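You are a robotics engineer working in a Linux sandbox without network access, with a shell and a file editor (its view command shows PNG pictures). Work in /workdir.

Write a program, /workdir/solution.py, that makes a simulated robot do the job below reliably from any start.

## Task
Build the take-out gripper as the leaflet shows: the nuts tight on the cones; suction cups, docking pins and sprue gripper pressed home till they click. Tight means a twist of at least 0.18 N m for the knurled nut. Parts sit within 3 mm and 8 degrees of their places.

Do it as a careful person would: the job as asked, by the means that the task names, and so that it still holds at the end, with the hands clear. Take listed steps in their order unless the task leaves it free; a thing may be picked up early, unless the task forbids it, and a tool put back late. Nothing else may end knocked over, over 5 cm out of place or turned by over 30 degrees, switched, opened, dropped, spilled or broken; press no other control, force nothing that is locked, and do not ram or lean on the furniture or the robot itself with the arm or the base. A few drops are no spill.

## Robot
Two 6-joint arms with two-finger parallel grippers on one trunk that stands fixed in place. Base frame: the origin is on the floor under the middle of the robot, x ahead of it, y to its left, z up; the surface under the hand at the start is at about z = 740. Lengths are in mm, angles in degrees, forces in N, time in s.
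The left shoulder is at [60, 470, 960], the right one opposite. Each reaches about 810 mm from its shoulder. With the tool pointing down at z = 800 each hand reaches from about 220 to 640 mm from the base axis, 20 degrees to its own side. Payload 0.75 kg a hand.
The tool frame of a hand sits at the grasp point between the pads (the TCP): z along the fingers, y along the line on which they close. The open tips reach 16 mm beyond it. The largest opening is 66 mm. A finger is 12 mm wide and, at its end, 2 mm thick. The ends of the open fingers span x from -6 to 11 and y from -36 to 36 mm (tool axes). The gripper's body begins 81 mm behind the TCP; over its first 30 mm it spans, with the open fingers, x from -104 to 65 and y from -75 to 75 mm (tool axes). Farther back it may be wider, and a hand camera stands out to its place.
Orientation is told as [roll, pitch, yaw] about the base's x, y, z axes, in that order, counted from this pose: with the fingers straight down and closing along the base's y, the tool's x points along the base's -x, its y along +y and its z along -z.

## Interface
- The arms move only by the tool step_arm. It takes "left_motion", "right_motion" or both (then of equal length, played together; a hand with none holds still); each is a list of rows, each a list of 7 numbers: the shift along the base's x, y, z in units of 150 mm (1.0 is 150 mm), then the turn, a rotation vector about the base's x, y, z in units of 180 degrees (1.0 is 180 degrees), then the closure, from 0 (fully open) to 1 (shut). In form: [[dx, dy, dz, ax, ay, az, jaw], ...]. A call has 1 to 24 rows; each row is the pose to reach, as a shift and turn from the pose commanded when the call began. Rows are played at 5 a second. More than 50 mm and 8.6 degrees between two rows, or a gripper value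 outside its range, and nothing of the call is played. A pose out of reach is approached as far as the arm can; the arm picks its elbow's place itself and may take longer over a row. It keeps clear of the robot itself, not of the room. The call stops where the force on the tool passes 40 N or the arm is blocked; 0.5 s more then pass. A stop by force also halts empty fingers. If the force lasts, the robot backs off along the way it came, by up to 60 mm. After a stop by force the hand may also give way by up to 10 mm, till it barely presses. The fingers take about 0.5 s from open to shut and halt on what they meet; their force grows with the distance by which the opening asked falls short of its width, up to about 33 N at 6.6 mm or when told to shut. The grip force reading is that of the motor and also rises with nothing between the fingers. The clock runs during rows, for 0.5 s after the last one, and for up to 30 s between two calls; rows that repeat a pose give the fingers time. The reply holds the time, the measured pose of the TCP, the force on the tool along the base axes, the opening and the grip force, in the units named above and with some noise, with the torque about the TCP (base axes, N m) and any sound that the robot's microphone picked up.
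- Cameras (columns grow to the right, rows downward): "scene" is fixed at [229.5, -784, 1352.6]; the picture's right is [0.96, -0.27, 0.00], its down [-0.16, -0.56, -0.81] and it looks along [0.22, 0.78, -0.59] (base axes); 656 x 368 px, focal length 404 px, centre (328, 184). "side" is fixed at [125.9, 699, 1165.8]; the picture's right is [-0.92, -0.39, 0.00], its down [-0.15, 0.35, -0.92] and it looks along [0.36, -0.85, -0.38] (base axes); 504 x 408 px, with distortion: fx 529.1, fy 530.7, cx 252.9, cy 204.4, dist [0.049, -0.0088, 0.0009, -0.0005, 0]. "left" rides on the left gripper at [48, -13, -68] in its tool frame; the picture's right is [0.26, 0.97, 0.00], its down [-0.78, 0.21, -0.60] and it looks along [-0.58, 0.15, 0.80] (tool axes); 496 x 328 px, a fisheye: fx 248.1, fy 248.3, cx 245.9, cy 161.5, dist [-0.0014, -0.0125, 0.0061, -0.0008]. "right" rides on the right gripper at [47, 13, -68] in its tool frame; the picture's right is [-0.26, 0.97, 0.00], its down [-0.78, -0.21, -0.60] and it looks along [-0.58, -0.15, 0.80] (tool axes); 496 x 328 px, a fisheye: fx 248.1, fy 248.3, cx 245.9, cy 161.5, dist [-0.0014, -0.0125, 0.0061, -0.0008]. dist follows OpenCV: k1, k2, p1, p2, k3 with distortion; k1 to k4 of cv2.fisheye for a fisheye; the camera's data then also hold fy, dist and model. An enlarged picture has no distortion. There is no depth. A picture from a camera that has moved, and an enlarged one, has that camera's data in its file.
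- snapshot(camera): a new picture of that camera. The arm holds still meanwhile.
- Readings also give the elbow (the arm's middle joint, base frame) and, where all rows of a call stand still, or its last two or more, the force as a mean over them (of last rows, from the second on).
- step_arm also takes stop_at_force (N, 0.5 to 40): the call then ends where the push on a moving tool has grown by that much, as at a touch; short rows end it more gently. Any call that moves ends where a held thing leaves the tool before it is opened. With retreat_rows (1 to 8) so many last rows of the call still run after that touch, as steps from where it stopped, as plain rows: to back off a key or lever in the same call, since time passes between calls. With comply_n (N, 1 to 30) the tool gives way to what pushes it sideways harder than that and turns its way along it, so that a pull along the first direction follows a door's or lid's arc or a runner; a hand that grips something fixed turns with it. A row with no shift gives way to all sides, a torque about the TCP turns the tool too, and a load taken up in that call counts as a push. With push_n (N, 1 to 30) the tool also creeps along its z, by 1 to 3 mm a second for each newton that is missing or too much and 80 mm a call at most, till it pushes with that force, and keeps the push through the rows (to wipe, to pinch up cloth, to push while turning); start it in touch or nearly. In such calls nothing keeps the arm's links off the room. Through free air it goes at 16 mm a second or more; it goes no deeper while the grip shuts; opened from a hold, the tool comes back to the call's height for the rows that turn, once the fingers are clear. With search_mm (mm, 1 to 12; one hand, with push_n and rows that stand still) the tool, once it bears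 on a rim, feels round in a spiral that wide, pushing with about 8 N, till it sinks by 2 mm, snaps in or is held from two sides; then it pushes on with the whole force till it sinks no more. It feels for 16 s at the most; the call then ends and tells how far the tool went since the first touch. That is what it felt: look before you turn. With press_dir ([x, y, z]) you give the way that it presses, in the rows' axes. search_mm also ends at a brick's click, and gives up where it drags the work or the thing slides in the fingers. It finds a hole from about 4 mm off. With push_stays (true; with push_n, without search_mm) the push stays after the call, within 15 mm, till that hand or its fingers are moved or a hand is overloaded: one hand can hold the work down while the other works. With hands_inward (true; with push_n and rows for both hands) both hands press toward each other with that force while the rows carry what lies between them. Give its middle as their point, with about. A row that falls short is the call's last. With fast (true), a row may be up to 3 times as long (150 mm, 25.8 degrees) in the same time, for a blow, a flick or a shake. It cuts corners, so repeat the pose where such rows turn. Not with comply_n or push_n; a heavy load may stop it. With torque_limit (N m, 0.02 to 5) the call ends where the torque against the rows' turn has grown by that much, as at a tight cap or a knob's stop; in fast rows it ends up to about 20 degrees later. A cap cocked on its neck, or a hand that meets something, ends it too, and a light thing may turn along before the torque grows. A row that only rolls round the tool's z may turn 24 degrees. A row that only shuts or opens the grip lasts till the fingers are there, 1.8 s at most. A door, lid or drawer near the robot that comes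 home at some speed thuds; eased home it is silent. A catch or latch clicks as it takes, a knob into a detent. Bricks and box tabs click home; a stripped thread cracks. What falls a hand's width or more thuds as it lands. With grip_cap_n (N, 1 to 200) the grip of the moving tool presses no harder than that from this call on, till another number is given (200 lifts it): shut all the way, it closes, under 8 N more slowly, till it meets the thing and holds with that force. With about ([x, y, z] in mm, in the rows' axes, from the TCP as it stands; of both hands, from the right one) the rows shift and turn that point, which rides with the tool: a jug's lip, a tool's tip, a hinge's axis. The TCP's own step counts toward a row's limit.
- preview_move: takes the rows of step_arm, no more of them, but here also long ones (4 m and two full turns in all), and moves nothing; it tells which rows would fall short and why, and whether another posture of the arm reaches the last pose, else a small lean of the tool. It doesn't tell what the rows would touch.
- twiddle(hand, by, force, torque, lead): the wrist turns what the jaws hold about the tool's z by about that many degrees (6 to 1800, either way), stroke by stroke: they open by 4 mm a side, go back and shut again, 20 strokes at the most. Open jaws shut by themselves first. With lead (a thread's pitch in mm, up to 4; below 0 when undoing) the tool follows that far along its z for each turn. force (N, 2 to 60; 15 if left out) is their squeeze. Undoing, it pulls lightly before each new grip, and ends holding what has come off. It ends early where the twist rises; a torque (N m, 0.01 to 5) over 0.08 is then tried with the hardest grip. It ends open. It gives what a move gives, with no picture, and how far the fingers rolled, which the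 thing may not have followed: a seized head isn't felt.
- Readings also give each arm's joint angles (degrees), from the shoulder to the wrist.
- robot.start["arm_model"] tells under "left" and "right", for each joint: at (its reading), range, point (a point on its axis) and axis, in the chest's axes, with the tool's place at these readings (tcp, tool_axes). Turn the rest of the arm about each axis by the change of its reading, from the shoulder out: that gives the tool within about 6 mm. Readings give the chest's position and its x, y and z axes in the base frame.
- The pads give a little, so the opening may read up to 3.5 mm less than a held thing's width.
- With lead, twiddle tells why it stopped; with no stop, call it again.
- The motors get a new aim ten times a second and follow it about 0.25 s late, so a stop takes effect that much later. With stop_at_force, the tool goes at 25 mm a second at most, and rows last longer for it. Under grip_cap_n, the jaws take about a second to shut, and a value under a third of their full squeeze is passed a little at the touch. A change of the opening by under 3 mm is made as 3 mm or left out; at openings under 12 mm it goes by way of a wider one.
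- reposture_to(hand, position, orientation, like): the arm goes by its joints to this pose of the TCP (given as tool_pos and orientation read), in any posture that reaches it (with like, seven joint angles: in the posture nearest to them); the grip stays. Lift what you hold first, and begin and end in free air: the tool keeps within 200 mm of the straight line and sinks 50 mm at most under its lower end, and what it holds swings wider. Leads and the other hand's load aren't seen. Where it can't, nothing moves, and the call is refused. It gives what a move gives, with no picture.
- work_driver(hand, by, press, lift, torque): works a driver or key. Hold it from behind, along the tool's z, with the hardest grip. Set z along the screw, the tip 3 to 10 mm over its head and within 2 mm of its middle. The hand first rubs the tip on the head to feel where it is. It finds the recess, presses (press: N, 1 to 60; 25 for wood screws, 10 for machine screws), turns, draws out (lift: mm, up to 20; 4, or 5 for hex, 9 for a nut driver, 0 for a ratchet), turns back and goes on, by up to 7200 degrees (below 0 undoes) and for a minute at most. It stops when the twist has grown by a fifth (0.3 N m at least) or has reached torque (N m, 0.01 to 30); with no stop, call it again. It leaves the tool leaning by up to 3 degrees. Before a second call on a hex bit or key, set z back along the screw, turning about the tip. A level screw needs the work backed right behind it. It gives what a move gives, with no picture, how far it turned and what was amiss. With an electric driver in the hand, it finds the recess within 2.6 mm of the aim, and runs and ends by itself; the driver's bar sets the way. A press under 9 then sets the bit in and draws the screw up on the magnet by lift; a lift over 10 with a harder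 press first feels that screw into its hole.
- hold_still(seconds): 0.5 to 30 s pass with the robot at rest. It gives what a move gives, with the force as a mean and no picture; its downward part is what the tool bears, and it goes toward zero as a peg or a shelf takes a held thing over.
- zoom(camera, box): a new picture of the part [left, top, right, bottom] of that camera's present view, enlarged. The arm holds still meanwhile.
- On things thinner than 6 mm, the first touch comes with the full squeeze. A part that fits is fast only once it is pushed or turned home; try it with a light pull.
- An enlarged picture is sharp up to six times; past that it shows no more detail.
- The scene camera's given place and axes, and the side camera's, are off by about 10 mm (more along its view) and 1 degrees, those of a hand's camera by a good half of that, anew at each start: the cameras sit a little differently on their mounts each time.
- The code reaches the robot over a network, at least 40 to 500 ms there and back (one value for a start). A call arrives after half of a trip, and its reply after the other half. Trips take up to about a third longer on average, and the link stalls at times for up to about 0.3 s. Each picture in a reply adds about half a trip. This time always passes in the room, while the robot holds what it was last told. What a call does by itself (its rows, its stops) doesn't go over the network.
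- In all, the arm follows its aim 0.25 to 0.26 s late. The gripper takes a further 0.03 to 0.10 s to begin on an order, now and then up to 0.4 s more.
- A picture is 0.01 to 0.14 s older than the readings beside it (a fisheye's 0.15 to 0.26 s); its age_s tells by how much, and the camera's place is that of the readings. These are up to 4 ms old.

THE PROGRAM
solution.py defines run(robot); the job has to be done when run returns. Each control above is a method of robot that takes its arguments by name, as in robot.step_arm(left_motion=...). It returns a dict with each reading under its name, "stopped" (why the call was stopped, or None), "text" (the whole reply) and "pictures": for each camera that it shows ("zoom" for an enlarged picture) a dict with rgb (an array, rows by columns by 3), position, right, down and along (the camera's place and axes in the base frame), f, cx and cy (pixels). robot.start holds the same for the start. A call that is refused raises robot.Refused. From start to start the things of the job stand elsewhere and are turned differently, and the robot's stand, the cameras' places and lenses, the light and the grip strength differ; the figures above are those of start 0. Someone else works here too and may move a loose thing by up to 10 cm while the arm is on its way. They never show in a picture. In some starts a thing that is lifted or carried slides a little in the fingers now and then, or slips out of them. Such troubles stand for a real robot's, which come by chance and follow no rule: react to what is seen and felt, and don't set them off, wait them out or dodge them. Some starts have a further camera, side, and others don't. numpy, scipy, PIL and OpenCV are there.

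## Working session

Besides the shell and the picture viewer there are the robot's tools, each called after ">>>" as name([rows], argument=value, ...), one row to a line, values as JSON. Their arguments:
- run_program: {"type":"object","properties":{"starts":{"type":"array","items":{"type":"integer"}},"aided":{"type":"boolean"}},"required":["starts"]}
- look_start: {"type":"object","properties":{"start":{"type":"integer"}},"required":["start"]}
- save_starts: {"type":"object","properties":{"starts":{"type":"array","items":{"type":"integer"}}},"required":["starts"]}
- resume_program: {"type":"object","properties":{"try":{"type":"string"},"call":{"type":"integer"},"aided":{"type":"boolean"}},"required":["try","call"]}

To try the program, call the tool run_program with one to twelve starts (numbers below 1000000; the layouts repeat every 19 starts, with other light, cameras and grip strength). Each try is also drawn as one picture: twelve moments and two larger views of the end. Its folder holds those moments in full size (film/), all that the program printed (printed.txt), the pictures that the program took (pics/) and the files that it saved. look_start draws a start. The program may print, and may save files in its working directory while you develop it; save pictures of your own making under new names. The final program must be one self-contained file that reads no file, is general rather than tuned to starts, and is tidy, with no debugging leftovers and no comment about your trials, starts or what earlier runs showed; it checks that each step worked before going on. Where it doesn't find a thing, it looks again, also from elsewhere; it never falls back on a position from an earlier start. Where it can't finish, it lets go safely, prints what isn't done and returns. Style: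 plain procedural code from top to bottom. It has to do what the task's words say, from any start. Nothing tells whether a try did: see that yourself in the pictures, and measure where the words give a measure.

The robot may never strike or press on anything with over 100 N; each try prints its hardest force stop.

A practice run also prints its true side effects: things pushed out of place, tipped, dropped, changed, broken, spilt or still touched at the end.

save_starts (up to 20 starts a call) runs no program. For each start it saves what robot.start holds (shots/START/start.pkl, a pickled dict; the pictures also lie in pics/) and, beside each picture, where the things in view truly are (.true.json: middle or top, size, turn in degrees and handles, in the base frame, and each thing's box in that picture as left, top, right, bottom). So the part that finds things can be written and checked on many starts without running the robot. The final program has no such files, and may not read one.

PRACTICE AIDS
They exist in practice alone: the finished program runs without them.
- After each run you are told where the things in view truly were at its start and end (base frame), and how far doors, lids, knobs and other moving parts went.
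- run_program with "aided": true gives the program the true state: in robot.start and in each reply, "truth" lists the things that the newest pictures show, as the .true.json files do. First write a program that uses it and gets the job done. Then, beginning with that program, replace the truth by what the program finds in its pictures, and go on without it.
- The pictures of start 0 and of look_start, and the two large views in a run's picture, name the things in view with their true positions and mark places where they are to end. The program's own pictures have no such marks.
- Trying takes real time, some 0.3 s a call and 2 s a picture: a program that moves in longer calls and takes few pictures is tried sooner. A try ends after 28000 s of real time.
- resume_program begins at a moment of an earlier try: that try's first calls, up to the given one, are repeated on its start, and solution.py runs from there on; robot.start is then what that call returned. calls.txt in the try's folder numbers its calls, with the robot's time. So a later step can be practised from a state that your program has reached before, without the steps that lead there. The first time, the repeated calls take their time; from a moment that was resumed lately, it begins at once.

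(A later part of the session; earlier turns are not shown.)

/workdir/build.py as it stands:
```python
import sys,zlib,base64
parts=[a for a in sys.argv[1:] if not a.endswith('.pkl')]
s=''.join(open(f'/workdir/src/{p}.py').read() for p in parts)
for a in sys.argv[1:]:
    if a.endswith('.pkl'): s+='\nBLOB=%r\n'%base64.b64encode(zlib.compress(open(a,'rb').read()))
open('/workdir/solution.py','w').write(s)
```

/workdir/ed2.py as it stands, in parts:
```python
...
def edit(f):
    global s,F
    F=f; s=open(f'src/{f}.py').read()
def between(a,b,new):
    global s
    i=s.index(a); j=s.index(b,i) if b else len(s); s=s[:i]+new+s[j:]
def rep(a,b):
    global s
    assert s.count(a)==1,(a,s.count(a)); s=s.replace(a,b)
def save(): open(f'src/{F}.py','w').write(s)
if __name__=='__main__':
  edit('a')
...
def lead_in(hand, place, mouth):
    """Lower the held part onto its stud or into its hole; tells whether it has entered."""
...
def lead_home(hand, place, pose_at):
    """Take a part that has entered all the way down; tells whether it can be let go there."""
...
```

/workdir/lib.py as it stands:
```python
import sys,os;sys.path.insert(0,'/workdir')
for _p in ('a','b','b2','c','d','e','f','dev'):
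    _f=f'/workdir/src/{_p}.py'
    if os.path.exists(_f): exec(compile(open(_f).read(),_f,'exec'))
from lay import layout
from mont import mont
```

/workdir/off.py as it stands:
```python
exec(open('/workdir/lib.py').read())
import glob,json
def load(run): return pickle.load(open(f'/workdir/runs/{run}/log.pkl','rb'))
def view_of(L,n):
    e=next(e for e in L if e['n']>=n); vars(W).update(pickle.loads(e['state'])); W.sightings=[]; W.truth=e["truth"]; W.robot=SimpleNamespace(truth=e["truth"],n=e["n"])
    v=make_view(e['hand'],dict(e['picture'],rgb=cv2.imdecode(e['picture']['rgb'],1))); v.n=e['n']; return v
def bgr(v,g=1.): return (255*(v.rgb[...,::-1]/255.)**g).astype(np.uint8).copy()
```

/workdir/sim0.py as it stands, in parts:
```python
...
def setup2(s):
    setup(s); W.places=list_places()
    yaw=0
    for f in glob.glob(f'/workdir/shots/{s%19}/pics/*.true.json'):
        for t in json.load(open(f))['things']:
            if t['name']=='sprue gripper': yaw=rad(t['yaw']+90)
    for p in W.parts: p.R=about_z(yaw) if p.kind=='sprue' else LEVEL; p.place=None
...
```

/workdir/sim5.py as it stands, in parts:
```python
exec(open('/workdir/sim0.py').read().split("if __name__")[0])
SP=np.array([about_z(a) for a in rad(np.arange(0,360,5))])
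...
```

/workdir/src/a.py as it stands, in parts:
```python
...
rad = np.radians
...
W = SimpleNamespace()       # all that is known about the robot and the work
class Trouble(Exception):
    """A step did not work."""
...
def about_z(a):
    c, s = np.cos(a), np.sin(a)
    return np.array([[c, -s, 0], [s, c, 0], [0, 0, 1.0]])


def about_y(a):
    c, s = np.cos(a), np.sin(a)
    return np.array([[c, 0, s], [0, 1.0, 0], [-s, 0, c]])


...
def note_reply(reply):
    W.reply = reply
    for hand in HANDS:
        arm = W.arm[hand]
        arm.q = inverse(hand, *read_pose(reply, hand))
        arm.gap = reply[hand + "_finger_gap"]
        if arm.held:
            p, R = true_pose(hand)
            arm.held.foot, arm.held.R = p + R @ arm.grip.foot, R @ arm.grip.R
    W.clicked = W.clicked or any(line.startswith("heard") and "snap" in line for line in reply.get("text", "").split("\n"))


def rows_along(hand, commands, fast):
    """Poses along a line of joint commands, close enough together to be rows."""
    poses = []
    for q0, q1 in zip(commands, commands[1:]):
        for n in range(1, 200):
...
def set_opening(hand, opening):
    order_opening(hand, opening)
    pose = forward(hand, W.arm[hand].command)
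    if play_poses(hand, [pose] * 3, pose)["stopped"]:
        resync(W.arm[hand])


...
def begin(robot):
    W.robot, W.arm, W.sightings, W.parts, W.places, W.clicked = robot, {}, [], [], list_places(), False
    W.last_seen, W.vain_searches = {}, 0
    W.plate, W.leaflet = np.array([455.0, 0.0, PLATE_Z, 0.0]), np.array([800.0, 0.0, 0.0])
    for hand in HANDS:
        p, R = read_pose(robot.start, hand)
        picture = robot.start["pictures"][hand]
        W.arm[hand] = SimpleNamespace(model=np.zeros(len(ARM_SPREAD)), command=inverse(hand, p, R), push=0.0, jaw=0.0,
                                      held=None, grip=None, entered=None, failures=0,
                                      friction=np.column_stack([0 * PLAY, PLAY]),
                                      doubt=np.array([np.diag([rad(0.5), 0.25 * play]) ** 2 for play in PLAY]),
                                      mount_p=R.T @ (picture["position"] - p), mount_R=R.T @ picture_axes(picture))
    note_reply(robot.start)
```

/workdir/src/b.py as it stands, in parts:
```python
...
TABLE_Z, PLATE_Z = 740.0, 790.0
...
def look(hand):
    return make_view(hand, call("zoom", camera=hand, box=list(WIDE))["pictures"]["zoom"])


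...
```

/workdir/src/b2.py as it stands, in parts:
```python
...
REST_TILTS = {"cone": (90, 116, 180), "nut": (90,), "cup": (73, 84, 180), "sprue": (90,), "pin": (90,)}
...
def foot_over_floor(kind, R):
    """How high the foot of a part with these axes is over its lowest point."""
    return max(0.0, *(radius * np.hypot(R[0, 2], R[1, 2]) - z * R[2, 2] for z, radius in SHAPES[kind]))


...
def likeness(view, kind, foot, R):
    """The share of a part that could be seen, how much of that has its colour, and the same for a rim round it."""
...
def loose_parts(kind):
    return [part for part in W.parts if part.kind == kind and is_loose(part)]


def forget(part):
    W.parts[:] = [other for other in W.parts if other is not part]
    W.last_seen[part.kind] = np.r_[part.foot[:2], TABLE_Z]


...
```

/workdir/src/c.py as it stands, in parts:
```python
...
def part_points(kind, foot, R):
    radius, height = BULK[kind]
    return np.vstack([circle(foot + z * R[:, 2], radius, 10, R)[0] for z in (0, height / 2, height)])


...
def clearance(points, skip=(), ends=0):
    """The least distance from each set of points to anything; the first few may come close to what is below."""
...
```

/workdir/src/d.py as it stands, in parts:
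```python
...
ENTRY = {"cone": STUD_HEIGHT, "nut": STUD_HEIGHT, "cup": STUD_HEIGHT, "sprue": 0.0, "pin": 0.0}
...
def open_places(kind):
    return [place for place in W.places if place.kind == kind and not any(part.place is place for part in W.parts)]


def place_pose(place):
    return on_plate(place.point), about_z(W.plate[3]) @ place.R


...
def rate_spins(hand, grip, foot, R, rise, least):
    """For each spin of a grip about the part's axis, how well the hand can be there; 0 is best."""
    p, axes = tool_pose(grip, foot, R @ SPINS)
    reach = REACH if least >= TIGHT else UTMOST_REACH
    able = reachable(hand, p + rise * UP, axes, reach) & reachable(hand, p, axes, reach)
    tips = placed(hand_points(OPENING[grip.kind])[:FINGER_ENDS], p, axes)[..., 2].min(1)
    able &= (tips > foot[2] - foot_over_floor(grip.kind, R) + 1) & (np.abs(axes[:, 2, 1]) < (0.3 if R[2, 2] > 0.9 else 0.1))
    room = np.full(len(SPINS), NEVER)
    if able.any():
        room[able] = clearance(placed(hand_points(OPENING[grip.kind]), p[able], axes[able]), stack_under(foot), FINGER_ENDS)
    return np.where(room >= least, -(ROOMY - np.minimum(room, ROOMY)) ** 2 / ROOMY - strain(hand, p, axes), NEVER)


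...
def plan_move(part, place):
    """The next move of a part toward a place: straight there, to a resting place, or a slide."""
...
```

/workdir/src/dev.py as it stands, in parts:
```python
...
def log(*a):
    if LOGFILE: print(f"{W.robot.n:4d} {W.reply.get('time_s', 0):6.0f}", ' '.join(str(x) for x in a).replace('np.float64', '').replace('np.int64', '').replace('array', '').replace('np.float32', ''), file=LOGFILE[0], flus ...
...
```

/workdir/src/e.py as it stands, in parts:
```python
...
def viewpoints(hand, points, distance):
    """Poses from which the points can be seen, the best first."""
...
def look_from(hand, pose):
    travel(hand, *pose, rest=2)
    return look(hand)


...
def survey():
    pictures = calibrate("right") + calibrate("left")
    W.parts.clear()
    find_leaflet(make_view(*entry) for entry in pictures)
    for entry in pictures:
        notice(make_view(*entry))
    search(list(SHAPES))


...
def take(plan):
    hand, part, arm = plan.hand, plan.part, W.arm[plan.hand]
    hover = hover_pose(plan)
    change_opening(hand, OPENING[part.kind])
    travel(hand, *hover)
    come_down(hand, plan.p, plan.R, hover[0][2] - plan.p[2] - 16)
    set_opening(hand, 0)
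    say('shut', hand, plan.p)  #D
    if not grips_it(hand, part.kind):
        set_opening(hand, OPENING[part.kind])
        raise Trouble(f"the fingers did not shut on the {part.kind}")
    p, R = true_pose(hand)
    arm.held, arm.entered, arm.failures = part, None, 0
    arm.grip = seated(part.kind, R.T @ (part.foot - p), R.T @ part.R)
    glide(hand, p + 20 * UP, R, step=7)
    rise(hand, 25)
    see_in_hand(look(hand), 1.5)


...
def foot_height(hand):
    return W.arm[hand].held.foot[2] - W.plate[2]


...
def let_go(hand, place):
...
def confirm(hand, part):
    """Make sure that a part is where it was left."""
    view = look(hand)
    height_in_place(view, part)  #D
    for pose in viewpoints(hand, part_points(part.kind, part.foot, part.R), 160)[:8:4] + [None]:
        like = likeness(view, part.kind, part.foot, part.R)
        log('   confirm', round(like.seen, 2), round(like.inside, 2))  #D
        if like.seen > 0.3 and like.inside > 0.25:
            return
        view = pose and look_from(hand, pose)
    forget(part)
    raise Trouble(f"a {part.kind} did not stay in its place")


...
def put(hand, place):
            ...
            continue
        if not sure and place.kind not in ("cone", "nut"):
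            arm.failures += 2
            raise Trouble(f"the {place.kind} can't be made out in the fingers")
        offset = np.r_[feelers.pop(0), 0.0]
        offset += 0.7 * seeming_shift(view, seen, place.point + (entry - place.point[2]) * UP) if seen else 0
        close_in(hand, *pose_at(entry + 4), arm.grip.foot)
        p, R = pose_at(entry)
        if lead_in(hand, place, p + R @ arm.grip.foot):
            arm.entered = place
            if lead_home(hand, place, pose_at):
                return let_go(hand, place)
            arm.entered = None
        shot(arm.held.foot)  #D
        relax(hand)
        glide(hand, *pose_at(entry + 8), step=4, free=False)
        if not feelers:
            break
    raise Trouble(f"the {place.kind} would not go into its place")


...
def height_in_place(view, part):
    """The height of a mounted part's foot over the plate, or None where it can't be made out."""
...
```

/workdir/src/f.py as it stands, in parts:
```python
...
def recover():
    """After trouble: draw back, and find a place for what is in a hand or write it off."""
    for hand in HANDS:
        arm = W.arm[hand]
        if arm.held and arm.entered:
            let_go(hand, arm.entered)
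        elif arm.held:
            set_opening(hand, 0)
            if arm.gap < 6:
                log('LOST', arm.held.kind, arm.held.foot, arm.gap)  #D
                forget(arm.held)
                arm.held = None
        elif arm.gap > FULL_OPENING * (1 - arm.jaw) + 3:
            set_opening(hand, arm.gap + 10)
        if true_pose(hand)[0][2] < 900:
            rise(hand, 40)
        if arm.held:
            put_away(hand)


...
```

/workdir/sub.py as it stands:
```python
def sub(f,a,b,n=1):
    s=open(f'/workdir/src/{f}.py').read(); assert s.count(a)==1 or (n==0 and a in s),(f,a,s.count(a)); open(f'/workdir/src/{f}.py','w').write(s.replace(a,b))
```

```bash
cd /workdir && cat > ed9.py <<'EOF'
from ed2 import *
edit('d')
rep('(np.abs(axes[:, 2, 1]) < (0.3 if R[2, 2] > 0.9 else 0.1))','((np.abs(axes[:, 2, 1]) < 0.1) | (R[2, 2] > 0.9))')
save()
edit('e')
rep('    W.parts.clear()\n','')
between('''    view = look(hand)
    height_in_place(view, part)  #D''','''    forget(part)
    raise Trouble(f"a {part.kind} did not stay''','''    view = look(hand)
    height_in_place(view, part)  #D
    for attempt in range(3):
        if attempt:
            poses = viewpoints(hand, part_points(part.kind, part.foot, part.R), 160)[4 * attempt - 4:]
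            view = look_from(hand, poses[0]) if poses else view
        like = likeness(view, part.kind, part.foot, part.R)
        log('   confirm', round(like.seen, 2), round(like.inside, 2))  #D
        if like.seen > 0.3 and like.inside > 0.25:
            return
''')
rep('''        if lead_in(hand, place, p + R @ arm.grip.foot):
            arm.entered = place
            if lead_home(hand, place, pose_at):
                return let_go(hand, place)
            arm.entered = None
''','''        arm.at_place = place
        if lead_in(hand, place, p + R @ arm.grip.foot) and lead_home(hand, place, pose_at):
            return let_go(hand, place)
        arm.at_place = None
''')
rep('arm.entered, arm.failures','arm.at_place, arm.failures')
save()
edit('a'); rep('entered=None','at_place=None'); save()
edit('f')
between('''        if arm.held and arm.entered:''','''        elif arm.gap > FULL''','''        if arm.held:
            set_opening(hand, 0)
            place, arm.at_place = arm.at_place, None
            if place and (arm.gap < 6 or foot_height(hand) < ENTRY[place.kind] - 4.5):
                let_go(hand, place)
            elif arm.gap < 6:
                log('LOST', arm.held.kind, arm.held.foot, arm.gap)  #D
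                forget(arm.held)
                arm.held = None
''')
save()
EOF
python3 ed9.py; sed -n 1,25p hard.py; cat > sim6.py <<'EOF'
exec(open('/workdir/sim0.py').read().split("if __name__")[0])
ORDER=['cone','nut','sprue','cup','pin']
def job(k):
    rng=np.random.default_rng(k); s=k%19; kind=['cup','sprue','pin','cone','cup'][k%5]
    setup2(s); t0=time.time()
    for p in W.parts: p.setbacks=0
    for kk in ORDER[:ORDER.index(kind)]:
        for a,b in zip(loose_parts(kk),open_places(kk)): a.place=b; a.foot,a.R=place_pose(b)
    a=loose_parts(kind)[0]; b=open_places(kind)[0]
    while True:
        tilt=rng.choice(REST_TILTS[kind]); R=about_z(rng.uniform(0,6.28))@about_y(rad(tilt))
        foot=np.array([rng.uniform(260,580),rng.uniform(-380,380),TABLE_Z+foot_over_floor(kind,R)])
        P=part_points(kind,foot,R)
        if clearance(P,[a],len(P))>3: break
    gap=clearance(P,[a],len(P))
    a.foot,a.R=foot,R; out=[f'{k} {kind} {tilt} {foot[:2].round()} gap {gap:.0f}']
    for _ in range(5):
        try: m=plan_move(a,b)
        except Trouble as t: out.append('FAIL'); break
        if m.shift is not None: out.append('slide'); a.foot=a.foot+m.shift; continue
        out.append(f"{m.hand[0]} lean{np.degrees(np.arccos(-m.R[2,2])):.0f} s{m.score:.0f}->{np.degrees(np.arccos(m.place.R[2,2])):.0f}{'T' if m.place.on_table else 'F' if m.place.final else 'H'}")
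        if m.place.final: break
        a.foot,a.R=place_pose(m.place)
    return ' | '.join(out+['%.0fs'%(time.time()-t0)])
if __name__=='__main__':
    from multiprocessing import Pool
    with Pool(2) as P:
        for l in P.map(job,range(int(sys.argv[1]),int(sys.argv[2])),1): print(l)
EOF
time python3 sim6.py 0 30
```

```text
exec(open('/workdir/lib.py').read())
import json,glob,itertools
def leaflet(s):
    for f in glob.glob(f'/workdir/shots/{s%19}/pics/*.true.json'):
        for t in json.load(open(f))['things']:
            if t['name']=='leaflet':
                yaw=rad(t['yaw']+90); return np.r_[np.array(t['centre'][:2])-96.5*np.array([np.cos(yaw),np.sin(yaw)]),yaw]
def setup(s):
    pl,P=layout(s); W.plate=np.array([*pl,790,0.]); W.leaflet=leaflet(s)
    if W.leaflet is None: W.leaflet=np.array([pl[0]+180,pl[1],0])
    W.parts=[SimpleNamespace(kind=k,foot=np.r_[xy,745. if k=='pin' else 740.]) for k,xy in P]
    W.arm={h:SimpleNamespace(model=np.zeros(17),held=None) for h in HANDS}
def about_x(a): return turn([a,0,0])
def search(part,mode):
    r,H=BULK[part.kind]; best=[]
    for h in HANDS:
      for hd in range(0,360,10):
        C=[];K=[]
        for tilt in range(-45,46,5):
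          for roll in ((0,) if mode in('plain','high','off') else (-30,-20,-10,0,10,20,30)):
            R=about_z(rad(hd))@about_x(rad(roll))@about_y(np.pi-rad(tilt)); t=abs(rad(tilt))
            low=2.5+5.5*np.sin(t)+5*np.cos(t)
            if mode=='tip':
                for off in ((0,0),):
                    p=part.foot+(H-1)*UP-16*R[:,2]
0 cup 180 [ 273. -367.] gap 30 | r lean48 s-18->73T | l lean43 s-1->0T | r lean21 s-2->0F | 16s
1 sprue 90 [ 564. -270.] gap 30 | r lean18 s-1->0H | l lean0 s-0->0F | 1s
2 pin 90 [ 278. -171.] gap 14 | r lean24 s-2->0H | l lean0 s-0->0F | 1s
3 cone 90 [399. -16.] gap 11 | r lean30 s-2->90T | l lean48 s-1->0T | r lean27 s-3->0F | 22s
4 cup 180 [ 572. -319.] gap 30 | r lean48 s-18->73T | l lean43 s-1->0T | r lean21 s-2->0F | 16s
5 cup 180 [ 425. -163.] gap 19 | r lean48 s-23->73T | l lean43 s-1->0T | l lean15 s-2->0F | 16s
6 sprue 90 [576. 101.] gap 26 | l lean24 s-0->0H | r lean0 s-0->0F | 1s
7 pin 90 [356. 284.] gap 30 | l lean42 s-2->0H | l lean39 s-9->0F | 2s
8 cone 180 [362. 219.] gap 26 | l lean48 s-2->90T | l lean48 s-1->0T | r lean8 s-1->0F | 30s
9 cup 84 [453. 211.] gap 27 | l lean42 s-1->0T | r lean33 s-3->0F | 4s
10 cup 180 [ 525. -267.] gap 30 | FAIL | 6s
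11 sprue 90 [307. 325.] gap 30 | l lean42 s-1->0H | l lean21 s-4->0F | 2s
12 pin 90 [297. 301.] gap 30 | l lean0 s-2->0H | r lean15 s-1->0F | 1s
13 cone 180 [563.  86.] gap 17 | l lean36 s-3->90T | r lean48 s-2->0T | r lean8 s-1->0F | 29s
14 cup 73 [485. 274.] gap 25 | l lean43 s-1->0T | l lean8 s-1->0F | 7s
15 cup 180 [ 370. -346.] gap 30 | r lean48 s-18->73T | l lean19 s-1->0T | l lean39 s-3->0F | 16s
16 sprue 90 [ 398. -309.] gap 24 | r lean12 s-5->0H | r lean27 s-5->0F | 1s
17 pin 90 [329. -87.] gap 3 | l lean18 s-5->0H | r lean27 s-3->0F | 1s
18 cone 180 [ 350. -317.] gap 30 | r lean42 s-1->90T | l lean42 s-1->0T | l lean15 s-1->0F | 23s
19 cup 84 [ 348. -334.] gap 27 | r lean42 s-1->0T | r lean21 s-2->0F | 5s
20 cup 73 [ 283. -305.] gap 25 | r lean11 s-1->73T | r lean43 s-1->0T | l lean33 s-3->0F | 18s
21 sprue 90 [462. 365.] gap 30 | l lean6 s-1->0H | l lean0 s-0->0F | 2s
22 pin 90 [ 324. -313.] gap 30 | r lean12 s-2->0H | r lean0 s-0->0F | 1s
23 cone 90 [ 301. -294.] gap 7 | r lean24 s-2->90T | l lean48 s-1->0T | l lean27 s-2->0F | 39s
24 cup 73 [442. 284.] gap 25 | l lean31 s-1->0T | l lean15 s-2->0F | 5s
25 cup 73 [322. 373.] gap 25 | l lean43 s-0->0T | l lean21 s-2->0F | 1s
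26 sprue 90 [ 335. -329.] gap 30 | r lean24 s-2->0H | l lean39 s-5->0F | 1s
27 pin 90 [558. 220.] gap 30 | l lean12 s-2->0H | r lean15 s-1->0F | 1s
28 cone 116 [ 505. -356.] gap 19 | r lean44 s-7->90T | r lean42 s-2->0T | r lean27 s-3->0F | 59s
29 cup 73 [336. 219.] gap 25 | l lean37 s-1->0T | l lean0 s-0->0F | 6s
real	2m59.128s
user	5m31.788s
sys	0m0.540s
```

```bash
cd /workdir && sed -i 's/^DROPS = .*/DROPS = {"sprue": 1, "cup": 2, "pin": 1}/; s/^ONLY = .*/ONLY = ("sprue", "cup", "pin")/' src/dev.py && python3 build.py a b b2 c d e dev f && python3 -m pyflakes solution.py 2>/dev/null | head; python3 -c "import ast;ast.parse(open('solution.py').read())"
```

```text
(no output)
```

>>> run_program(starts=[35,77], aided=true)

```text
start 35: the program ran to its end; ended at 828 s after 366 calls; force stops 0; side effects: none; picture: runs/018_start35/film.png
truly, at the start (base frame, mm): stand-off cone middle [344.0, 298.0, 751.0], turned -79.0 degrees; stand-off cone middle [590.0, 367.0, 751.0], turned -29.0 degrees; stand-off cone middle [543.0, 216.0, 751.0], turned -45.0 degrees; stand-off cone middle [610.0, 157.0, 751.0], turned -164.0 degrees; knurled nut middle [596.0, 288.0, 747.0], turned 70.0 degrees; suction cup middle [604.0, 7.0, 753.0], turned 49.0 degrees; knurled nut middle [384.0, 120.0, 747.0], turned 76.0 degrees; suction cup middle [517.0, -178.0, 753.0], turned 1.0 degrees; knurled nut middle [521.0, 427.0, 747.0], turned -142.0 degrees; suction cup middle [397.0, -261.0, 753.0], turned 11.0 degrees; knurled nut middle [405.0, 244.0, 747.0], turned 36.0 degrees; suction cup middle [325.0, -222.0, 753.0], turned -168.0 degrees; docking pin middle [370.0, -40.0, 786.0], turned -90.0 degrees; docking pin middle [370.0, -100.0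, 786.0], turned -90.0 degrees; sprue gripper middle [595.0, -219.0, 780.0], turned 139.0 degrees
truly, at the end (base frame, mm): stand-off cone middle [344.0, 298.0, 751.0], turned -79.0 degrees; stand-off cone middle [590.0, 367.0, 751.0], turned -29.0 degrees; stand-off cone middle [543.0, 216.0, 751.0], turned -45.0 degrees; stand-off cone middle [610.0, 157.0, 751.0], turned -164.0 degrees; knurled nut middle [596.0, 288.0, 747.0], turned 70.0 degrees; suction cup middle [604.0, 7.0, 753.0], turned 49.0 degrees; knurled nut middle [384.0, 120.0, 747.0], turned 76.0 degrees; suction cup middle [463.0, 83.0, 849.0], turned -127.0 degrees; knurled nut middle [521.0, 427.0, 747.0], turned -142.0 degrees; suction cup middle [463.0, -4.0, 849.0], turned 22.0 degrees; knurled nut middle [405.0, 244.0, 747.0], turned 36.0 degrees; suction cup middle [547.0, -4.0, 849.0], turned 86.0 degrees; docking pin middle [370.0, -40.0, 786.0], turned -90.0 degrees; docking pin middle [370.0, -100.0, 786.0], turned -90.0 degrees; sprue gripper middle [505.0, 40.0, 818.0], turned 91.0 degrees
Stopped: no way was found to bring a cup to its place.
Not done: 4 cone(s) to set on the studs, 4 nut(s) to tighten, 1 suction cup(s) to press home, 2 docking pin(s) to press home.

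start 77: the program ran to its end; ended at 221 s after 76 calls; force stops 0; side effects: none; picture: runs/018_start77/film.png
truly, at the start (base frame, mm): stand-off cone middle [251.0, 343.0, 751.0], turned 173.0 degrees; stand-off cone middle [388.0, 299.0, 751.0], turned 169.0 degrees; stand-off cone middle [315.0, 227.0, 751.0], turned 123.0 degrees; stand-off cone middle [456.0, 275.0, 751.0], turned 7.0 degrees; knurled nut middle [382.0, 448.0, 747.0], turned -163.0 degrees; suction cup middle [367.0, -71.0, 753.0], turned -23.0 degrees; knurled nut middle [505.0, 141.0, 747.0], turned -120.0 degrees; suction cup middle [510.0, -14.0, 753.0], turned 2.0 degrees; knurled nut middle [306.0, 343.0, 747.0], turned 57.0 degrees; suction cup middle [442.0, -4.0, 753.0], turned 154.0 degrees; knurled nut middle [464.0, 379.0, 747.0], turned -118.0 degrees; suction cup middle [219.0, -33.0, 753.0], turned 49.0 degrees; docking pin middle [270.0, 60.0, 786.0], turned -90.0 degrees; docking pin middle [270.0, 0.0, 786.0], turned -90.0 degrees; sprue gripper middle [339.0, -165.0, 780.0], turned 59.0 degrees; leaflet middle [690.0, 75.0, 873.0], turned -95.0 degrees
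truly, at the end (base frame, mm): stand-off cone middle [251.0, 343.0, 751.0], turned 173.0 degrees; stand-off cone middle [388.0, 299.0, 751.0], turned 169.0 degrees; stand-off cone middle [315.0, 227.0, 751.0], turned 123.0 degrees; stand-off cone middle [456.0, 275.0, 751.0], turned 7.0 degrees; knurled nut middle [382.0, 448.0, 747.0], turned -163.0 degrees; suction cup middle [367.0, -71.0, 753.0], turned -23.0 degrees; knurled nut middle [505.0, 141.0, 747.0], turned -120.0 degrees; suction cup middle [510.0, -14.0, 753.0], turned 2.0 degrees; knurled nut middle [306.0, 343.0, 747.0], turned 57.0 degrees; suction cup middle [442.0, -4.0, 753.0], turned 154.0 degrees; knurled nut middle [464.0, 379.0, 747.0], turned -118.0 degrees; suction cup middle [219.0, -33.0, 753.0], turned 49.0 degrees; docking pin middle [270.0, 60.0, 786.0], turned -90.0 degrees; docking pin middle [270.0, 0.0, 786.0], turned -90.0 degrees; sprue gripper middle [334.0, -30.0, 751.0], turned -66.0 degrees
Stopped: no way was found to stand a fallen sprue up.
Not done: 4 cone(s) to set on the studs, 4 nut(s) to tighten, 1 sprue gripper to press home, 4 suction cup(s) to press home, 2 docking pin(s) to press home.
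```

```bash
cd /workdir; cat > lg.sh <<'EOF'
#!/bin/bash
# lg.sh run [extra regex to drop]
grep -v -E "creep|steer| plate |push [0-9]|  down err|shut err|aimed|confirm|${2:-zzz}" runs/$1/log.txt | sed -E 's/ +/ /g; s/\(([-0-9.]+)\)/\1/g' | cut -c1-${W:-190}
EOF
chmod +x lg.sh; ./lg.sh 018_start35 'entering|inhand|sunk|in place|snap' | head -75; ./lg.sh 018_start77 | head -24
```

```text
 48 100 new cone [543.9 214.3 751. ] [ 0. -0. 1.] 0.65 ('TRUE', [543.0, 216.0, 751.0], -45.0, 0)
 48 100 new cone [589.3 365.2 751. ] [-0. -0. 1.] 0.56 ('TRUE', [590.0, 367.0, 751.0], -29.0, 0)
 48 100 new nut [385. 118. 747.] [-0. 0. 1.] 0.98 ('TRUE', [384.0, 120.0, 747.0], 76.0, 0)
 48 100 new nut [596.5 286.2 747. ] [0. 0. 1.] 0.88 ('TRUE', [596.0, 288.0, 747.0], 70.0, 0)
 48 100 new cup [ 519.2 -180.8 753. ] [ 0. -0. 1.] 0.95 ('TRUE', [517.0, -178.0, 753.0], 1.0, 0)
 48 100 new pin [371. -42.3 793. ] [ 0. -0. 1.] 0.81 ('TRUE', [370.0, -40.0, 786.0], -90.0, 0)
 48 100 new nut [405.5 241.3 747. ] [-0. 0. 1.] 0.83 ('TRUE', [405.0, 244.0, 747.0], 36.0, 0)
 48 100 new cup [604.7 4.7 753. ] [ 0. -0. 1.] 0.53 ('TRUE', [604.0, 7.0, 753.0], 49.0, 0)
 48 100 new cone [610.7 155.4 751. ] [ 0. -0. 1.] 0.95 ('TRUE', [610.0, 157.0, 751.0], -164.0, 0)
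 48 100 new cone [343.5 295.9 751. ] [-0. -0. 1.] 0.51 ('TRUE', [344.0, 298.0, 751.0], -79.0, 0)
 48 100 new cup [ 326.2 -224. 753. ] [-0. 0. 1.] 1.0 ('TRUE', [325.0, -222.0, 753.0], -168.0, 0)
 48 100 new cup [ 397.9 -262.4 753. ] [ 0. -0. 1.] 0.95 ('TRUE', [397.0, -261.0, 753.0], 11.0, 0)
 48 100 new sprue [ 596.4 -219.4 775. ] [-0. -0. 1.] 0.52 ('TRUE', [595.0, -219.0, 780.0], 139.0, 0)
 48 100 new pin [ 370.9 -101.4 793. ] [ 0. -0. 1.] 0.94 ('TRUE', [370.0, -100.0, 786.0], -90.0, 0)
 48 100 new nut [522.9 425. 747. ] [ 0. -0. 1.] 0.97 ('TRUE', [521.0, 427.0, 747.0], -142.0, 0)
 48 100 CHECKPOINT survey
 48 100 plan sprue [ 596.7 -221.3 740. ] [-0. -0. 1.] [ 0. 0. -12.] right score -4.4 shift None z [ 0.4 0.4 -0.8] (([ 0., 0., -12.]), ([0., 0., 1.]))
 53 121 inspect sprue [ 595.3 -220.6 740. ] (([ 0., -0., 0.]), 0.82, 1.5, 1.0, 0.61, 0.0) ('TRUE', [595.0, -219.0, 780.0], 139.0, 0)
 53 121 jaws 51.0 [248.6 298.2]
 62 136 jaws -1.0 [198.1 319.9] True ('TRUE', [589.0, -219.0, 817.0], 139.0, 1)
 63 141 DROP sprue [537.9 -75.2 812. ]
 64 143 TROUBLE dropped
 65 146 search right [527.5 -47.4 740. ] [('sprue', 1)]
 67 148 new sprue [ 292.4 -286.8 750.9] [-0. 1. -0.] 0.44 ('TRUE', [538.0, -74.0, 830.0], 139.0, 0)
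 67 148 plan sprue [ 292.5 -321.8 750.9] [-0. 1. -0.] [ 0. 0. -12.] right score -0.6 shift None z [ 0. -0.5 -0.9] (([ 0., -100., -6.]), ([0., 0., 1.]))
 70 157 inspect sprue [ 292.5 -321.8 750.9] (([-6.5, 73.4, -0. ]), 0.46, 1.6, 1.0, 0.5, 0.17) ('TRUE', [538.0, -74.0, 830.0], 139.0, 0)
 80 174 TROUBLE the fingers did not shut on the sprue
 81 176 plan sprue [ 285.9 -248.3 750.9] [ 0. -1. -0.] [ 0. 0. -12.] right score -0.8 shift None z [-0. 0.7 -0.7] (([ 0., -100., -6.]), ([0., 0., 1.]))
 84 185 inspect sprue [ 285.9 -248.3 750.9] None ('TRUE', [538.0, -74.0, 830.0], 139.0, 0)
 86 189 inspect sprue [ 285.9 -248.3 750.9] None ('TRUE', [538.0, -74.0, 830.0], 139.0, 0)
 89 199 inspect sprue [ 285.9 -248.3 750.9] (([ -0.6, -70.9, -0. ]), 0.4, 1.6, 1.0, 0.59, 0.19) ('TRUE', [538.0, -74.0, 830.0], 139.0, 0)
 92 207 inspect sprue [ 285.9 -248.3 750.9] None ('TRUE', [538.0, -74.0, 830.0], 139.0, 0)
 92 207 TROUBLE a sprue was not where it had been seen
 93 212 search right [ 285.9 -248.3 740. ] [('sprue', 1)]
 95 218 search left [506.1 37.9 789.8] [('sprue', 1)]
 98 233 new sprue [539.1 -76.1 824.8] [-0. -0. 1.] 0.79 ('TRUE', [538.0, -74.0, 830.0], 139.0, 0)
 98 233 plan sprue [539.1 -76.1 789.8] [-0. -0. 1.] [ 0. 0. -12.] right score -5.1 shift None z [ 0.3 0.3 -0.9] (([ 0., 0., -12.]), ([0., 0., 1.]))
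 101 248 inspect sprue [539.1 -76.1 789.8] (([0.3, 0. , 0. ]), 0.81, 1.8, 1.0, 0.82, 0.0) ('TRUE', [538.0, -74.0, 830.0], 139.0, 0)
 101 248 jaws 49.0 [245. 255.2]
 111 266 jaws 0.0 [194.6 313.5] True ('TRUE', [533.0, -76.0, 864.0], 139.0, 1)
 116 287 jaws 0.0 [197.6 312.3] True ('TRUE', [506.0, 39.0, 855.0], 90.0, 0)
 137 313 CHECKPOINT sprue
 137 313 plan cup [ 518.5 -181. 740. ] [ 0. -0. 1.] [-42. -43.5 46. ] right score -1.4 shift None z [ 0.2 0.1 -1. ] (([-42. , -43.5, 46. ]), ([0., 0., 1.]))
 141 326 TROUBLE a cup was not where it had been seen
 142 328 search right [ 518.5 -181. 740. ] [('cup', 1)]
 145 335 new cup [ 457. -209.2 752.3] [-0.9 -0.4 0.3] 0.78 ('TRUE', [456.0, -207.0, 752.0], -24.0, 71)
 145 335 plan cup [ 397.1 -262.7 740. ] [ 0. -0. 1.] [-42. -43.5 46. ] right score -1.6 shift None z [ 0. 0.3 -1. ] (([-42. , -43.5, 46. ]), ([0., 0., 1.]))
 147 344 inspect cup [ 397.2 -263.4 740. ] (([-0., -0., 0.]), 0.94, 1.9, 1.0, 0.94, 0.0) ('TRUE', [397.0, -261.0, 753.0], 11.0, 0)
 158 358 DROP cup [ 436.8 -104. 866.6]
 159 358 !! ['heard: thud'] None
 159 360 TROUBLE dropped
 160 362 search right [444.3 -75.3 740. ] [('cup', 1)]
 163 370 new cup [ 436.5 -105. 753. ] [ 0. -0. 1.] 1.0 ('TRUE', [435.0, -103.0, 753.0], 10.0, 0)
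 163 370 plan cup [ 436.5 -105. 740. ] [ 0. -0. 1.] [-42. -43.5 46. ] right score -1.6 shift None z [-0. 0.3 -1. ] (([-42. , -43.5, 46. ]), ([0., 0., 1.]))
 167 386 inspect cup [ 436.7 -104.8 740. ] (([ 0., -0., 0.]), 0.88, 2.0, 1.0, 0.95, 0.0) ('TRUE', [435.0, -103.0, 753.0], 10.0, 0)
 178 400 DROP cup [448.4 -61.6 867.5]
 179 402 TROUBLE dropped
 180 404 search right [455. -32.5 740. ] [('cup', 1)]
 182 409 new cup [447.6 -62.7 802.8] [-0. -0. 1.] 1.0 ('TRUE', [447.0, -61.0, 803.0], 11.0, 0)
 182 409 plan cup [447.6 -62.7 789.8] [-0. -0. 1.] [-42. -43.5 46. ] right score -1.4 shift None z [ 0.2 0.2 -1. ] (([-42. , -43.5, 46. ]), ([0., 0., 1.]))
 186 421 inspect cup [447.6 -62.7 789.8] (([ 0.6, -0.4, 0. ]), 0.82, 2.0, 1.0, 0.97, 0.0) ('TRUE', [447.0, -61.0, 803.0], 11.0, 0)
 218 459 plan cup [ 325.3 -224.8 740. ] [-0. 0. 1.] [ 42. -43.5 46. ] right score -2.8 shift None z [-0.5 0.3 -0.8] (([ 42. , -43.5, 46. ]), ([0., 0., 1.]))
 221 469 inspect cup [ 326.1 -223.7 740. ] (([ 0., -0., 0.]), 0.73, 2.0, 0.99, 0.9, 0.0) ('TRUE', [325.0, -222.0, 753.0], -168.0, 0)
 259 516 plan cup [604.7 5.4 740. ] [ 0. -0. 1.] [42. 43.5 46. ] left score -8.6 shift [15.5 58. 0. ] z [ 0.3 -0.6 -0.7] False
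 263 558 inspect cup [605. 4.7 740. ] (([-0., 0., 0.]), 1.0, 1.0, 1.0, 0.9, 0.0) ('TRUE', [604.0, 7.0, 753.0], 49.0, 0)
 265 561 inspect cup [605.4 4.8 740. ] (([-0., 0., 0.]), 0.97, 1.0, 1.0, 0.9, 0.0) ('TRUE', [604.0, 7.0, 753.0], 49.0, 0)
 267 564 inspect cup [604.5 5.9 740. ] (([-0., -0., 0.]), 0.97, 1.0, 1.0, 0.92, 0.0) ('TRUE', [604.0, 7.0, 753.0], 49.0, 0)
 269 568 inspect cup [605.8 5.1 740. ] (([0., 0., 0.]), 0.95, 1.0, 1.0, 0.9, 0.0) ('TRUE', [604.0, 7.0, 753.0], 49.0, 0)
 269 568 TROUBLE a cup was not where it had been seen
 270 570 search left [605.8 5.1 740. ] [('cup', 1)]
 273 581 new cup [605.5 4.6 753. ] [ 0. -0. 1.] 1.0 ('TRUE', [604.0, 7.0, 753.0], 49.0, 0)
 273 581 plan cup [ 468. -203.5 748.5] [-0.9 -0.4 0.3] [42. 43.5 46. ] right score -2.0 shift None z [ 0.3 0.1 -0.9] (([ 10., -160., -50.]), ([0., 0., 1.]))
 278 604 inspect cup [ 468. -203.5 748.5] (([-0.7, 1.3, 0. ]), 0.7, 1.9, 1.0, 0.91, 0.01) ('TRUE', [456.0, -207.0, 752.0], -24.0, 71)
 289 626 TROUBLE the cup can't be brought to its place as it is held
 309 666 shot side
 46 106 new nut [387.3 445.6 747. ] [-0. 0. 1.] 0.86 ('TRUE', [382.0, 448.0, 747.0], -163.0, 0)
 46 106 new nut [468.3 376.3 747. ] [0. 0. 1.] 0.89 ('TRUE', [464.0, 379.0, 747.0], -118.0, 0)
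 46 106 new cup [368.5 -73.7 753. ] [ 0. -0. 1.] 0.87 ('TRUE', [367.0, -71.0, 753.0], -23.0, 0)
 46 106 new cup [444.2 -7.1 753. ] [-0. 0. 1.] 0.87 ('TRUE', [442.0, -4.0, 753.0], 154.0, 0)
 46 106 new cup [511.6 -17.8 753. ] [ 0. -0. 1.] 0.95 ('TRUE', [510.0, -14.0, 753.0], 2.0, 0)
 46 106 new pin [271.7 -1.8 793. ] [-0. -0. 1.] 0.82 ('TRUE', [270.0, 0.0, 786.0], -90.0, 0)
 46 106 new pin [272.2 58.4 793. ] [0. 0. 1.] 0.98 ('TRUE', [270.0, 60.0, 786.0], -90.0, 0)
 46 106 new cone [254.2 341.9 751. ] [ 0. -0. 1.] 0.97 ('TRUE', [251.0, 343.0, 751.0], 173.0, 0)
 46 106 new nut [508.2 137.8 747. ] [0. 0. 1.] 0.68 ('TRUE', [505.0, 141.0, 747.0], -120.0, 0)
 46 106 new nut [309.6 341.8 747. ] [0. 0. 1.] 0.62 ('TRUE', [306.0, 343.0, 747.0], 57.0, 0)
 46 106 new cone [319. 225. 751.] [ 0. -0. 1.] 0.96 ('TRUE', [315.0, 227.0, 751.0], 123.0, 0)
 46 106 new sprue [ 341.1 -166.8 775. ] [ 0. -0. 1.] 0.89 ('TRUE', [339.0, -165.0, 780.0], 59.0, 0)
 46 106 new cone [392.4 296.4 751. ] [-0. 0. 1.] 0.87 ('TRUE', [388.0, 299.0, 751.0], 169.0, 0)
 46 106 new cone [460.5 271.8 751. ] [-0. -0. 1.] 0.49 ('TRUE', [456.0, 275.0, 751.0], 7.0, 0)
 46 106 search left [508.5 206.5 740.2] [('cone', 0), ('nut', 0), ('cup', 1), ('sprue', 0), ('pin', 0)]
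 49 122 search left [507.5 66.5 740.2] [('cone', 0), ('nut', 0), ('cup', 1), ('sprue', 0), ('pin', 0)]
 51 126 search left [409.1 297.2 740.2] [('cone', 0), ('nut', 0), ('cup', 1), ('sprue', 0), ('pin', 0)]
 53 131 search right [406.9 -22.8 740.2] [('cone', 0), ('nut', 0), ('cup', 1), ('sprue', 0), ('pin', 0)]
 56 142 new cup [220.1 -34.1 753. ] [-0. 0. 1.] 0.4 ('TRUE', [219.0, -33.0, 753.0], 49.0, 0)
 56 142 CHECKPOINT survey
 56 142 plan sprue [ 339.7 -169.1 740. ] [ 0. -0. 1.] [ 0. 0. -12.] right score -4.0 shift None z [-0.4 -0.5 -0.8] (([ 0., 0., -12.]), ([0., 0., 1.]))
 60 153 inspect sprue [ 339.5 -167.6 740. ] (([0., 0., 0.]), 0.95, 1.4, 1.0, 0.65, 0.0) ('TRUE', [339.0, -165.0, 780.0], 59.0, 0)
 60 153 jaws -30.5 [277. 290.8]
 70 171 inhand sprue [-18.2 0. 31.8] (([ 1. , -0.5, 0.6]), ([0. , 1.5, 0. ]), 0.87, 94) None
```

```bash
cd /workdir && W=230 ./lg.sh 018_start35 'snap' | awk '$1>=278' | head -30; W=200 ./lg.sh 018_start77 | awk '$1>=70' | head -12; cat hist.py | head -12; python3 hist.py 018_start35 cup 517 -178 80
```

```text
 278 604 inspect cup [ 468. -203.5 748.5] (([-0.7, 1.3, 0. ]), 0.7, 1.9, 1.0, 0.91, 0.01) ('TRUE', [456.0, -207.0, 752.0], -24.0, 71)
 289 626 inhand cup [-10.7 -0.4 20.3] (([ 0.9, -0.9, 0. ]), ([ 5.5, 1.4, -4.2]), 0.93, 50) [242. 301.1]
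 289 626 TROUBLE the cup can't be brought to its place as it is held
 294 643 inhand cup [-9.8 -1.3 20.3] (([0. , 0.2, 0.9]), ([ 0.9, 1.9, -1.1]), 0.91, 48) [242.9 301.4]
 296 646 inhand cup [-9.8 -1.1 21.2] (([ 0.5, 0.1, -0.1]), ([-0.3, 1. , -0.3]), 1.0, 45) [243.1 301.5]
 304 654 entering 57.4 err [0.6 0.2 1.2] [-7.3, -7.8, 3.1] 1.5
 305 657 entering 57.4 err [1.2 1.1 1.1] [1.5, 1.8, 3.5] 2.5
 306 660 entering 57.3 err [ 0.7 -0.2 1. ] [-3.4, -3.5, 4.2] 3.5
 307 663 entering 57.4 err [ 1.1 -0.2 1.1] [-4.5, -5.0, 3.9] 4.5
 308 666 entering 57.1 err [1.1 0.3 0.9] [-0.6, -0.5, 5.1] 0
 309 666 shot side
 313 670 inhand cup [-9.3 -0.9 21. ] (([0.5, 0.1, 0. ]), ([-0.3, 1.1, -0.2]), 0.96, 45) [242.4 300.8]
 313 670 TROUBLE the cup can't be brought to its place as it is held
 315 673 TRAVEL spare -1.272449183194702 [53. 7.]
 318 685 inhand cup [-8.7 -0.9 21.1] (([ 0.1, 0.3, -0.3]), ([-0.5, -0.2, -0.5]), 0.98, 42) [242.9 301. ]
 323 691 set down err [ 1. -0.8 2.7] F [-1.9 -3.8 4.5] Tz -0.08 gap 26.3
 327 696 plan cup [357.8 17.7 740. ] [0. 0. 1.] [-42. 43.5 46. ] left score -0.4 shift None z [ 0. -0. -1.] (([-42. , 43.5, 46. ]), ([0., 0., 1.]))
 327 696 TRAVEL spare -1.1790262730079881 [ 9.9 63.3]
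 332 715 inspect cup [357.7 15.8 740. ] (([-0., -0., 0.]), 0.98, 1.9, 1.0, 0.95, 0.0) ('TRUE', [357.0, 17.0, 753.0], 131.0, 0)
 341 726 inhand cup [ 2.1 0. 25.7] (([-0.5, 0.3, 0.3]), ([-1.2, -0.8, 4.7]), 0.96, 53) [262.5 291.9]
 344 733 inhand cup [ 1.6 0.3 26. ] (([-0.1, 0.1, 0.3]), ([ 0.3, -0.2, -1.6]), 0.96, 49) [262.6 291.3]
 348 738 entering 56.2 err [-1.3 1.2 0.2] [-6.4, 7.1, 1.7] 1.5
 349 740 entering 53.6 err [ 0.3 0.4 -2.4] [-2.6, 3.9, 2.1] 2.5
 350 743 entering 53.3 err [ 0.3 0.3 -2.8] [-5.0, 7.1, 2.2] 3.5
 351 746 entering 53.1 err [ 0.2 0.3 -3. ] [-5.5, 6.5, 2.1] 4.5
 352 749 entering 52.3 err [ 0.3 0.3 -3.8] [-5.3, 6.6, 1.8] 0
 357 754 sunk 46.8 err [ 0.6 -0.1 -9.3] [-7.9, 8.6, 9.0]
 364 761 in place cup (([ 0.2, -0.3, 1. ]), 0.97, 60, 0.93) ('TRUE', [463.0, 83.0, 849.0], -127.0, 0)
 364 761 TROUBLE no way was found to bring a cup to its place
 365 794 TROUBLE no way was found to bring a cup to its place
 70 171 inhand sprue [-18.2 0. 31.8] (([ 1. , -0.5, 0.6]), ([0. , 1.5, 0. ]), 0.87, 94) None
 70 171 jaws 0.0 [242.9 258.7] True ('TRUE', [340.0, -166.0, 825.0], 59.0, 1)
 71 176 DROP sprue [301.8 -51.1 812.4]
 72 178 TROUBLE dropped
 73 181 search right [306.7 -22.9 740. ] [('sprue', 1)]
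 75 186 new cone [339.1 -33.4 751. ] [-0. 0. 1.] 0.38 ('TRUE', [315.0, 227.0, 751.0], 123.0, 0)
 75 186 new sprue [331.4 -33.6 750.9] [ 0.9 0.4 -0. ] 0.99 ('TRUE', [334.0, -30.0, 751.0], -66.0, 90)
 75 186 TROUBLE no way was found to stand a fallen sprue up
 75 186 TROUBLE no way was found to stand a fallen sprue up
 75 186 TROUBLE no way was found to stand a fallen sprue up
 75 186 TROUBLE no way was found to stand a fallen sprue up
 75 186 TROUBLE no way was found to stand a fallen sprue up
exec(open('off.py').read())
run,kind,x,y=sys.argv[1],sys.argv[2],float(sys.argv[3]),float(sys.argv[4]); c=np.array([x,y]); last=None;pn=0
for e in load(run):
    T=[t for t in e['truth'] if kind in t['name'] and norm(np.array(t['centre'][:2])-c)<float(sys.argv[5] if len(sys.argv)>5 else 45)]
    if not T: continue
    t=min(T,key=lambda t:norm(np.array(t['centre'][:2])-c)); cur=(t['centre'],t['tilt'])
    if cur!=last: print('last same',pn,'->',e['n'],cur)
    last=cur;pn=e['n']
last same 0 -> 5 ([517.0, -178.0, 753.0], 0)
last same 137 -> 141 ([456.0, -207.0, 752.0], 71)
last same 278 -> 289 ([458.0, -205.0, 802.0], 72)
```

View /workdir/runs/018_start35/film.png

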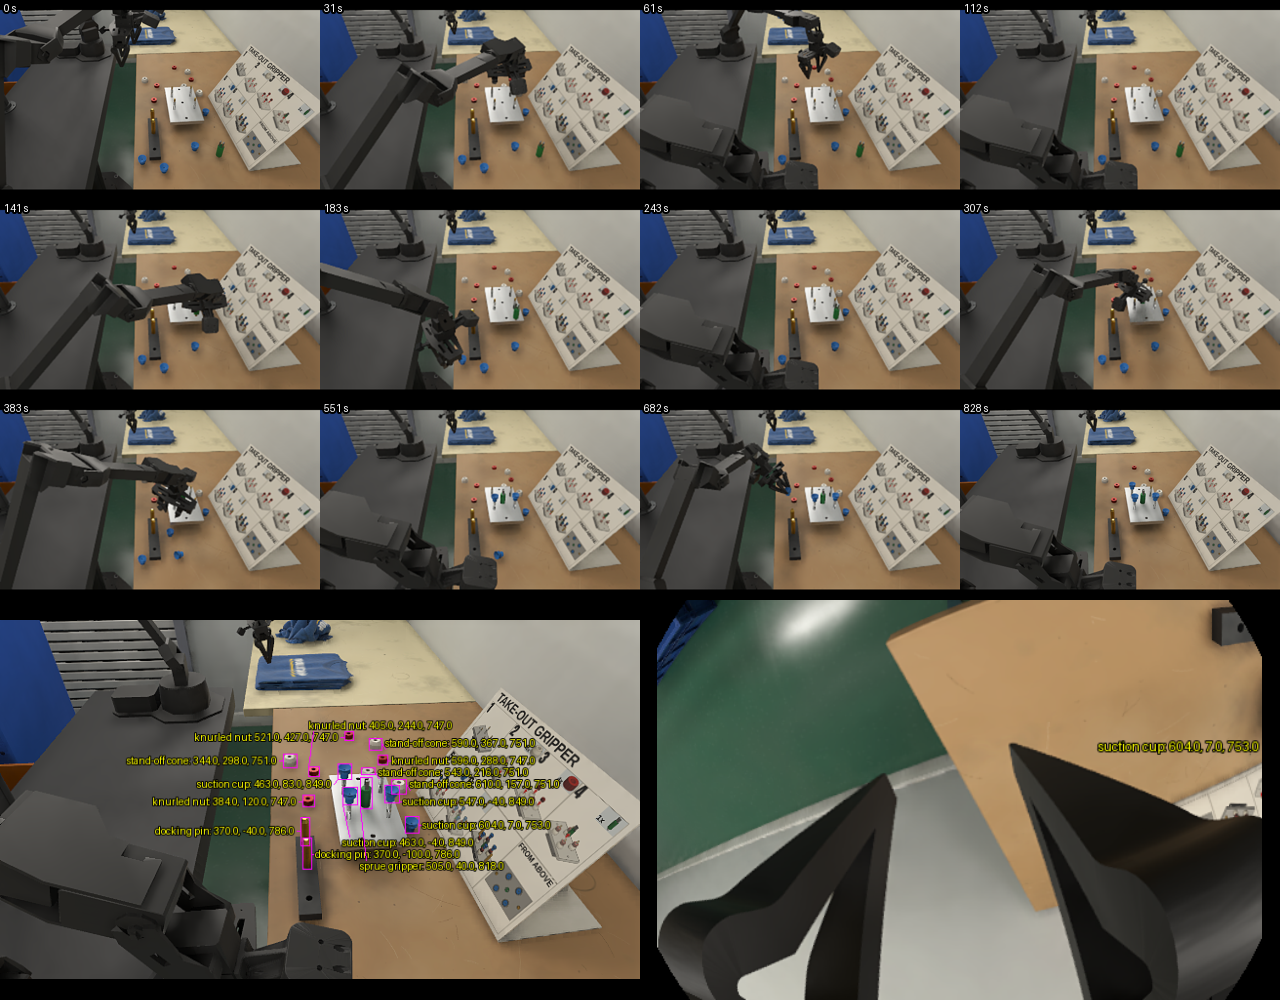

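```bash
cd /workdir && cat path.py; sed -n '137,141p' runs/018_start35/texts.txt | cut -c1-260
```

```text
exec(open('off.py').read())
for run,n in (('017_start62',780),('017_start72',1052)):
    L=load(run); v=view_of(L,max(e['n'] for e in L if e['n']<n)); D=[d for d in pickle.load(open(f'runs/{run}/drives.pkl','rb')) if v.n<d[0]<=n]
    kind='cup' if '62' in run else 'sprue'; part=min(loose_parts(kind),key=lambda p:norm(p.foot[:2]-((469,-330) if kind=='cup' else (579,-167))))
    for d in D:
        hand=d[1]; C=np.vstack([d[2],d[3]]); out=[]
        P=rows_along(hand,list(C),False)
        for p,R in P:
            p,R=true_pose(hand,inverse(hand,p,R)); pts=placed(hand_points(38),p,R); r,h=BULK[kind]
            side,above=np.hypot(*(pts[:,:2]-part.foot[:2]).T)-r,pts[:,2]-part.foot[2]-h
            out.append('%.0f'%(np.hypot(np.maximum(side,0),np.maximum(above,0)).min()))
        print(run,d[0],hand,len(C)-1,'rows',len(P),'gap',out[-9:],[true_pose(hand,c)[0] for c in C])
# moves of loose things in all aided logs
for d in sorted(glob.glob('runs/01[3457]_*')):
    L=load(os.path.basename(d)); 
    if not L or L[0]['truth'] is None: continue
    seen=[]
    for e in L:
        st=pickle.loads(e['state'])
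        for t in e['truth']:
            c=np.array(t['centre'])
            if c[2]<783 and 'leaf' not in t['name'] and 'pin' not in t['name'] and not any(norm(c-s)<6 for s in seen):
                seen.append(c)
                if e['n']>45: print(d[5:],e['n'],t['name'][-6:],c,t['tilt'],end=' | ')
137 t=None zoom {'camera': 'right', 'box': [70.0, 0.0, 420.0, 250.0]} stopped=None gap=None,None | 0.94 times; it has an f, cx and cy of its own
138 t=316.7 step_arm {'right_motion': (3, [0.0, 0.0, 0.0, 0.0, 0.0, 0.0, 0.424])} stopped=None gap=66.0,37.7 | 
139 t=322.3 step_arm {'right_motion': (24, [0.192, -1.051, 0.035, 0.271, 0.235, -0.664, 0.424])} stopped=None gap=66.0,37.7 | 
140 t=325.7 step_arm {'right_motion': (14, [-0.036, -0.408, -0.74, 0.072, 0.076, -0.293, 0.424])} stopped=None gap=66.0,37.7 | 
141 t=None zoom {'camera': 'right', 'box': [70.0, 0.0, 420.0, 250.0]} stopped=None gap=None,None | 0.94 times; it has an f, cx and cy of its own
```

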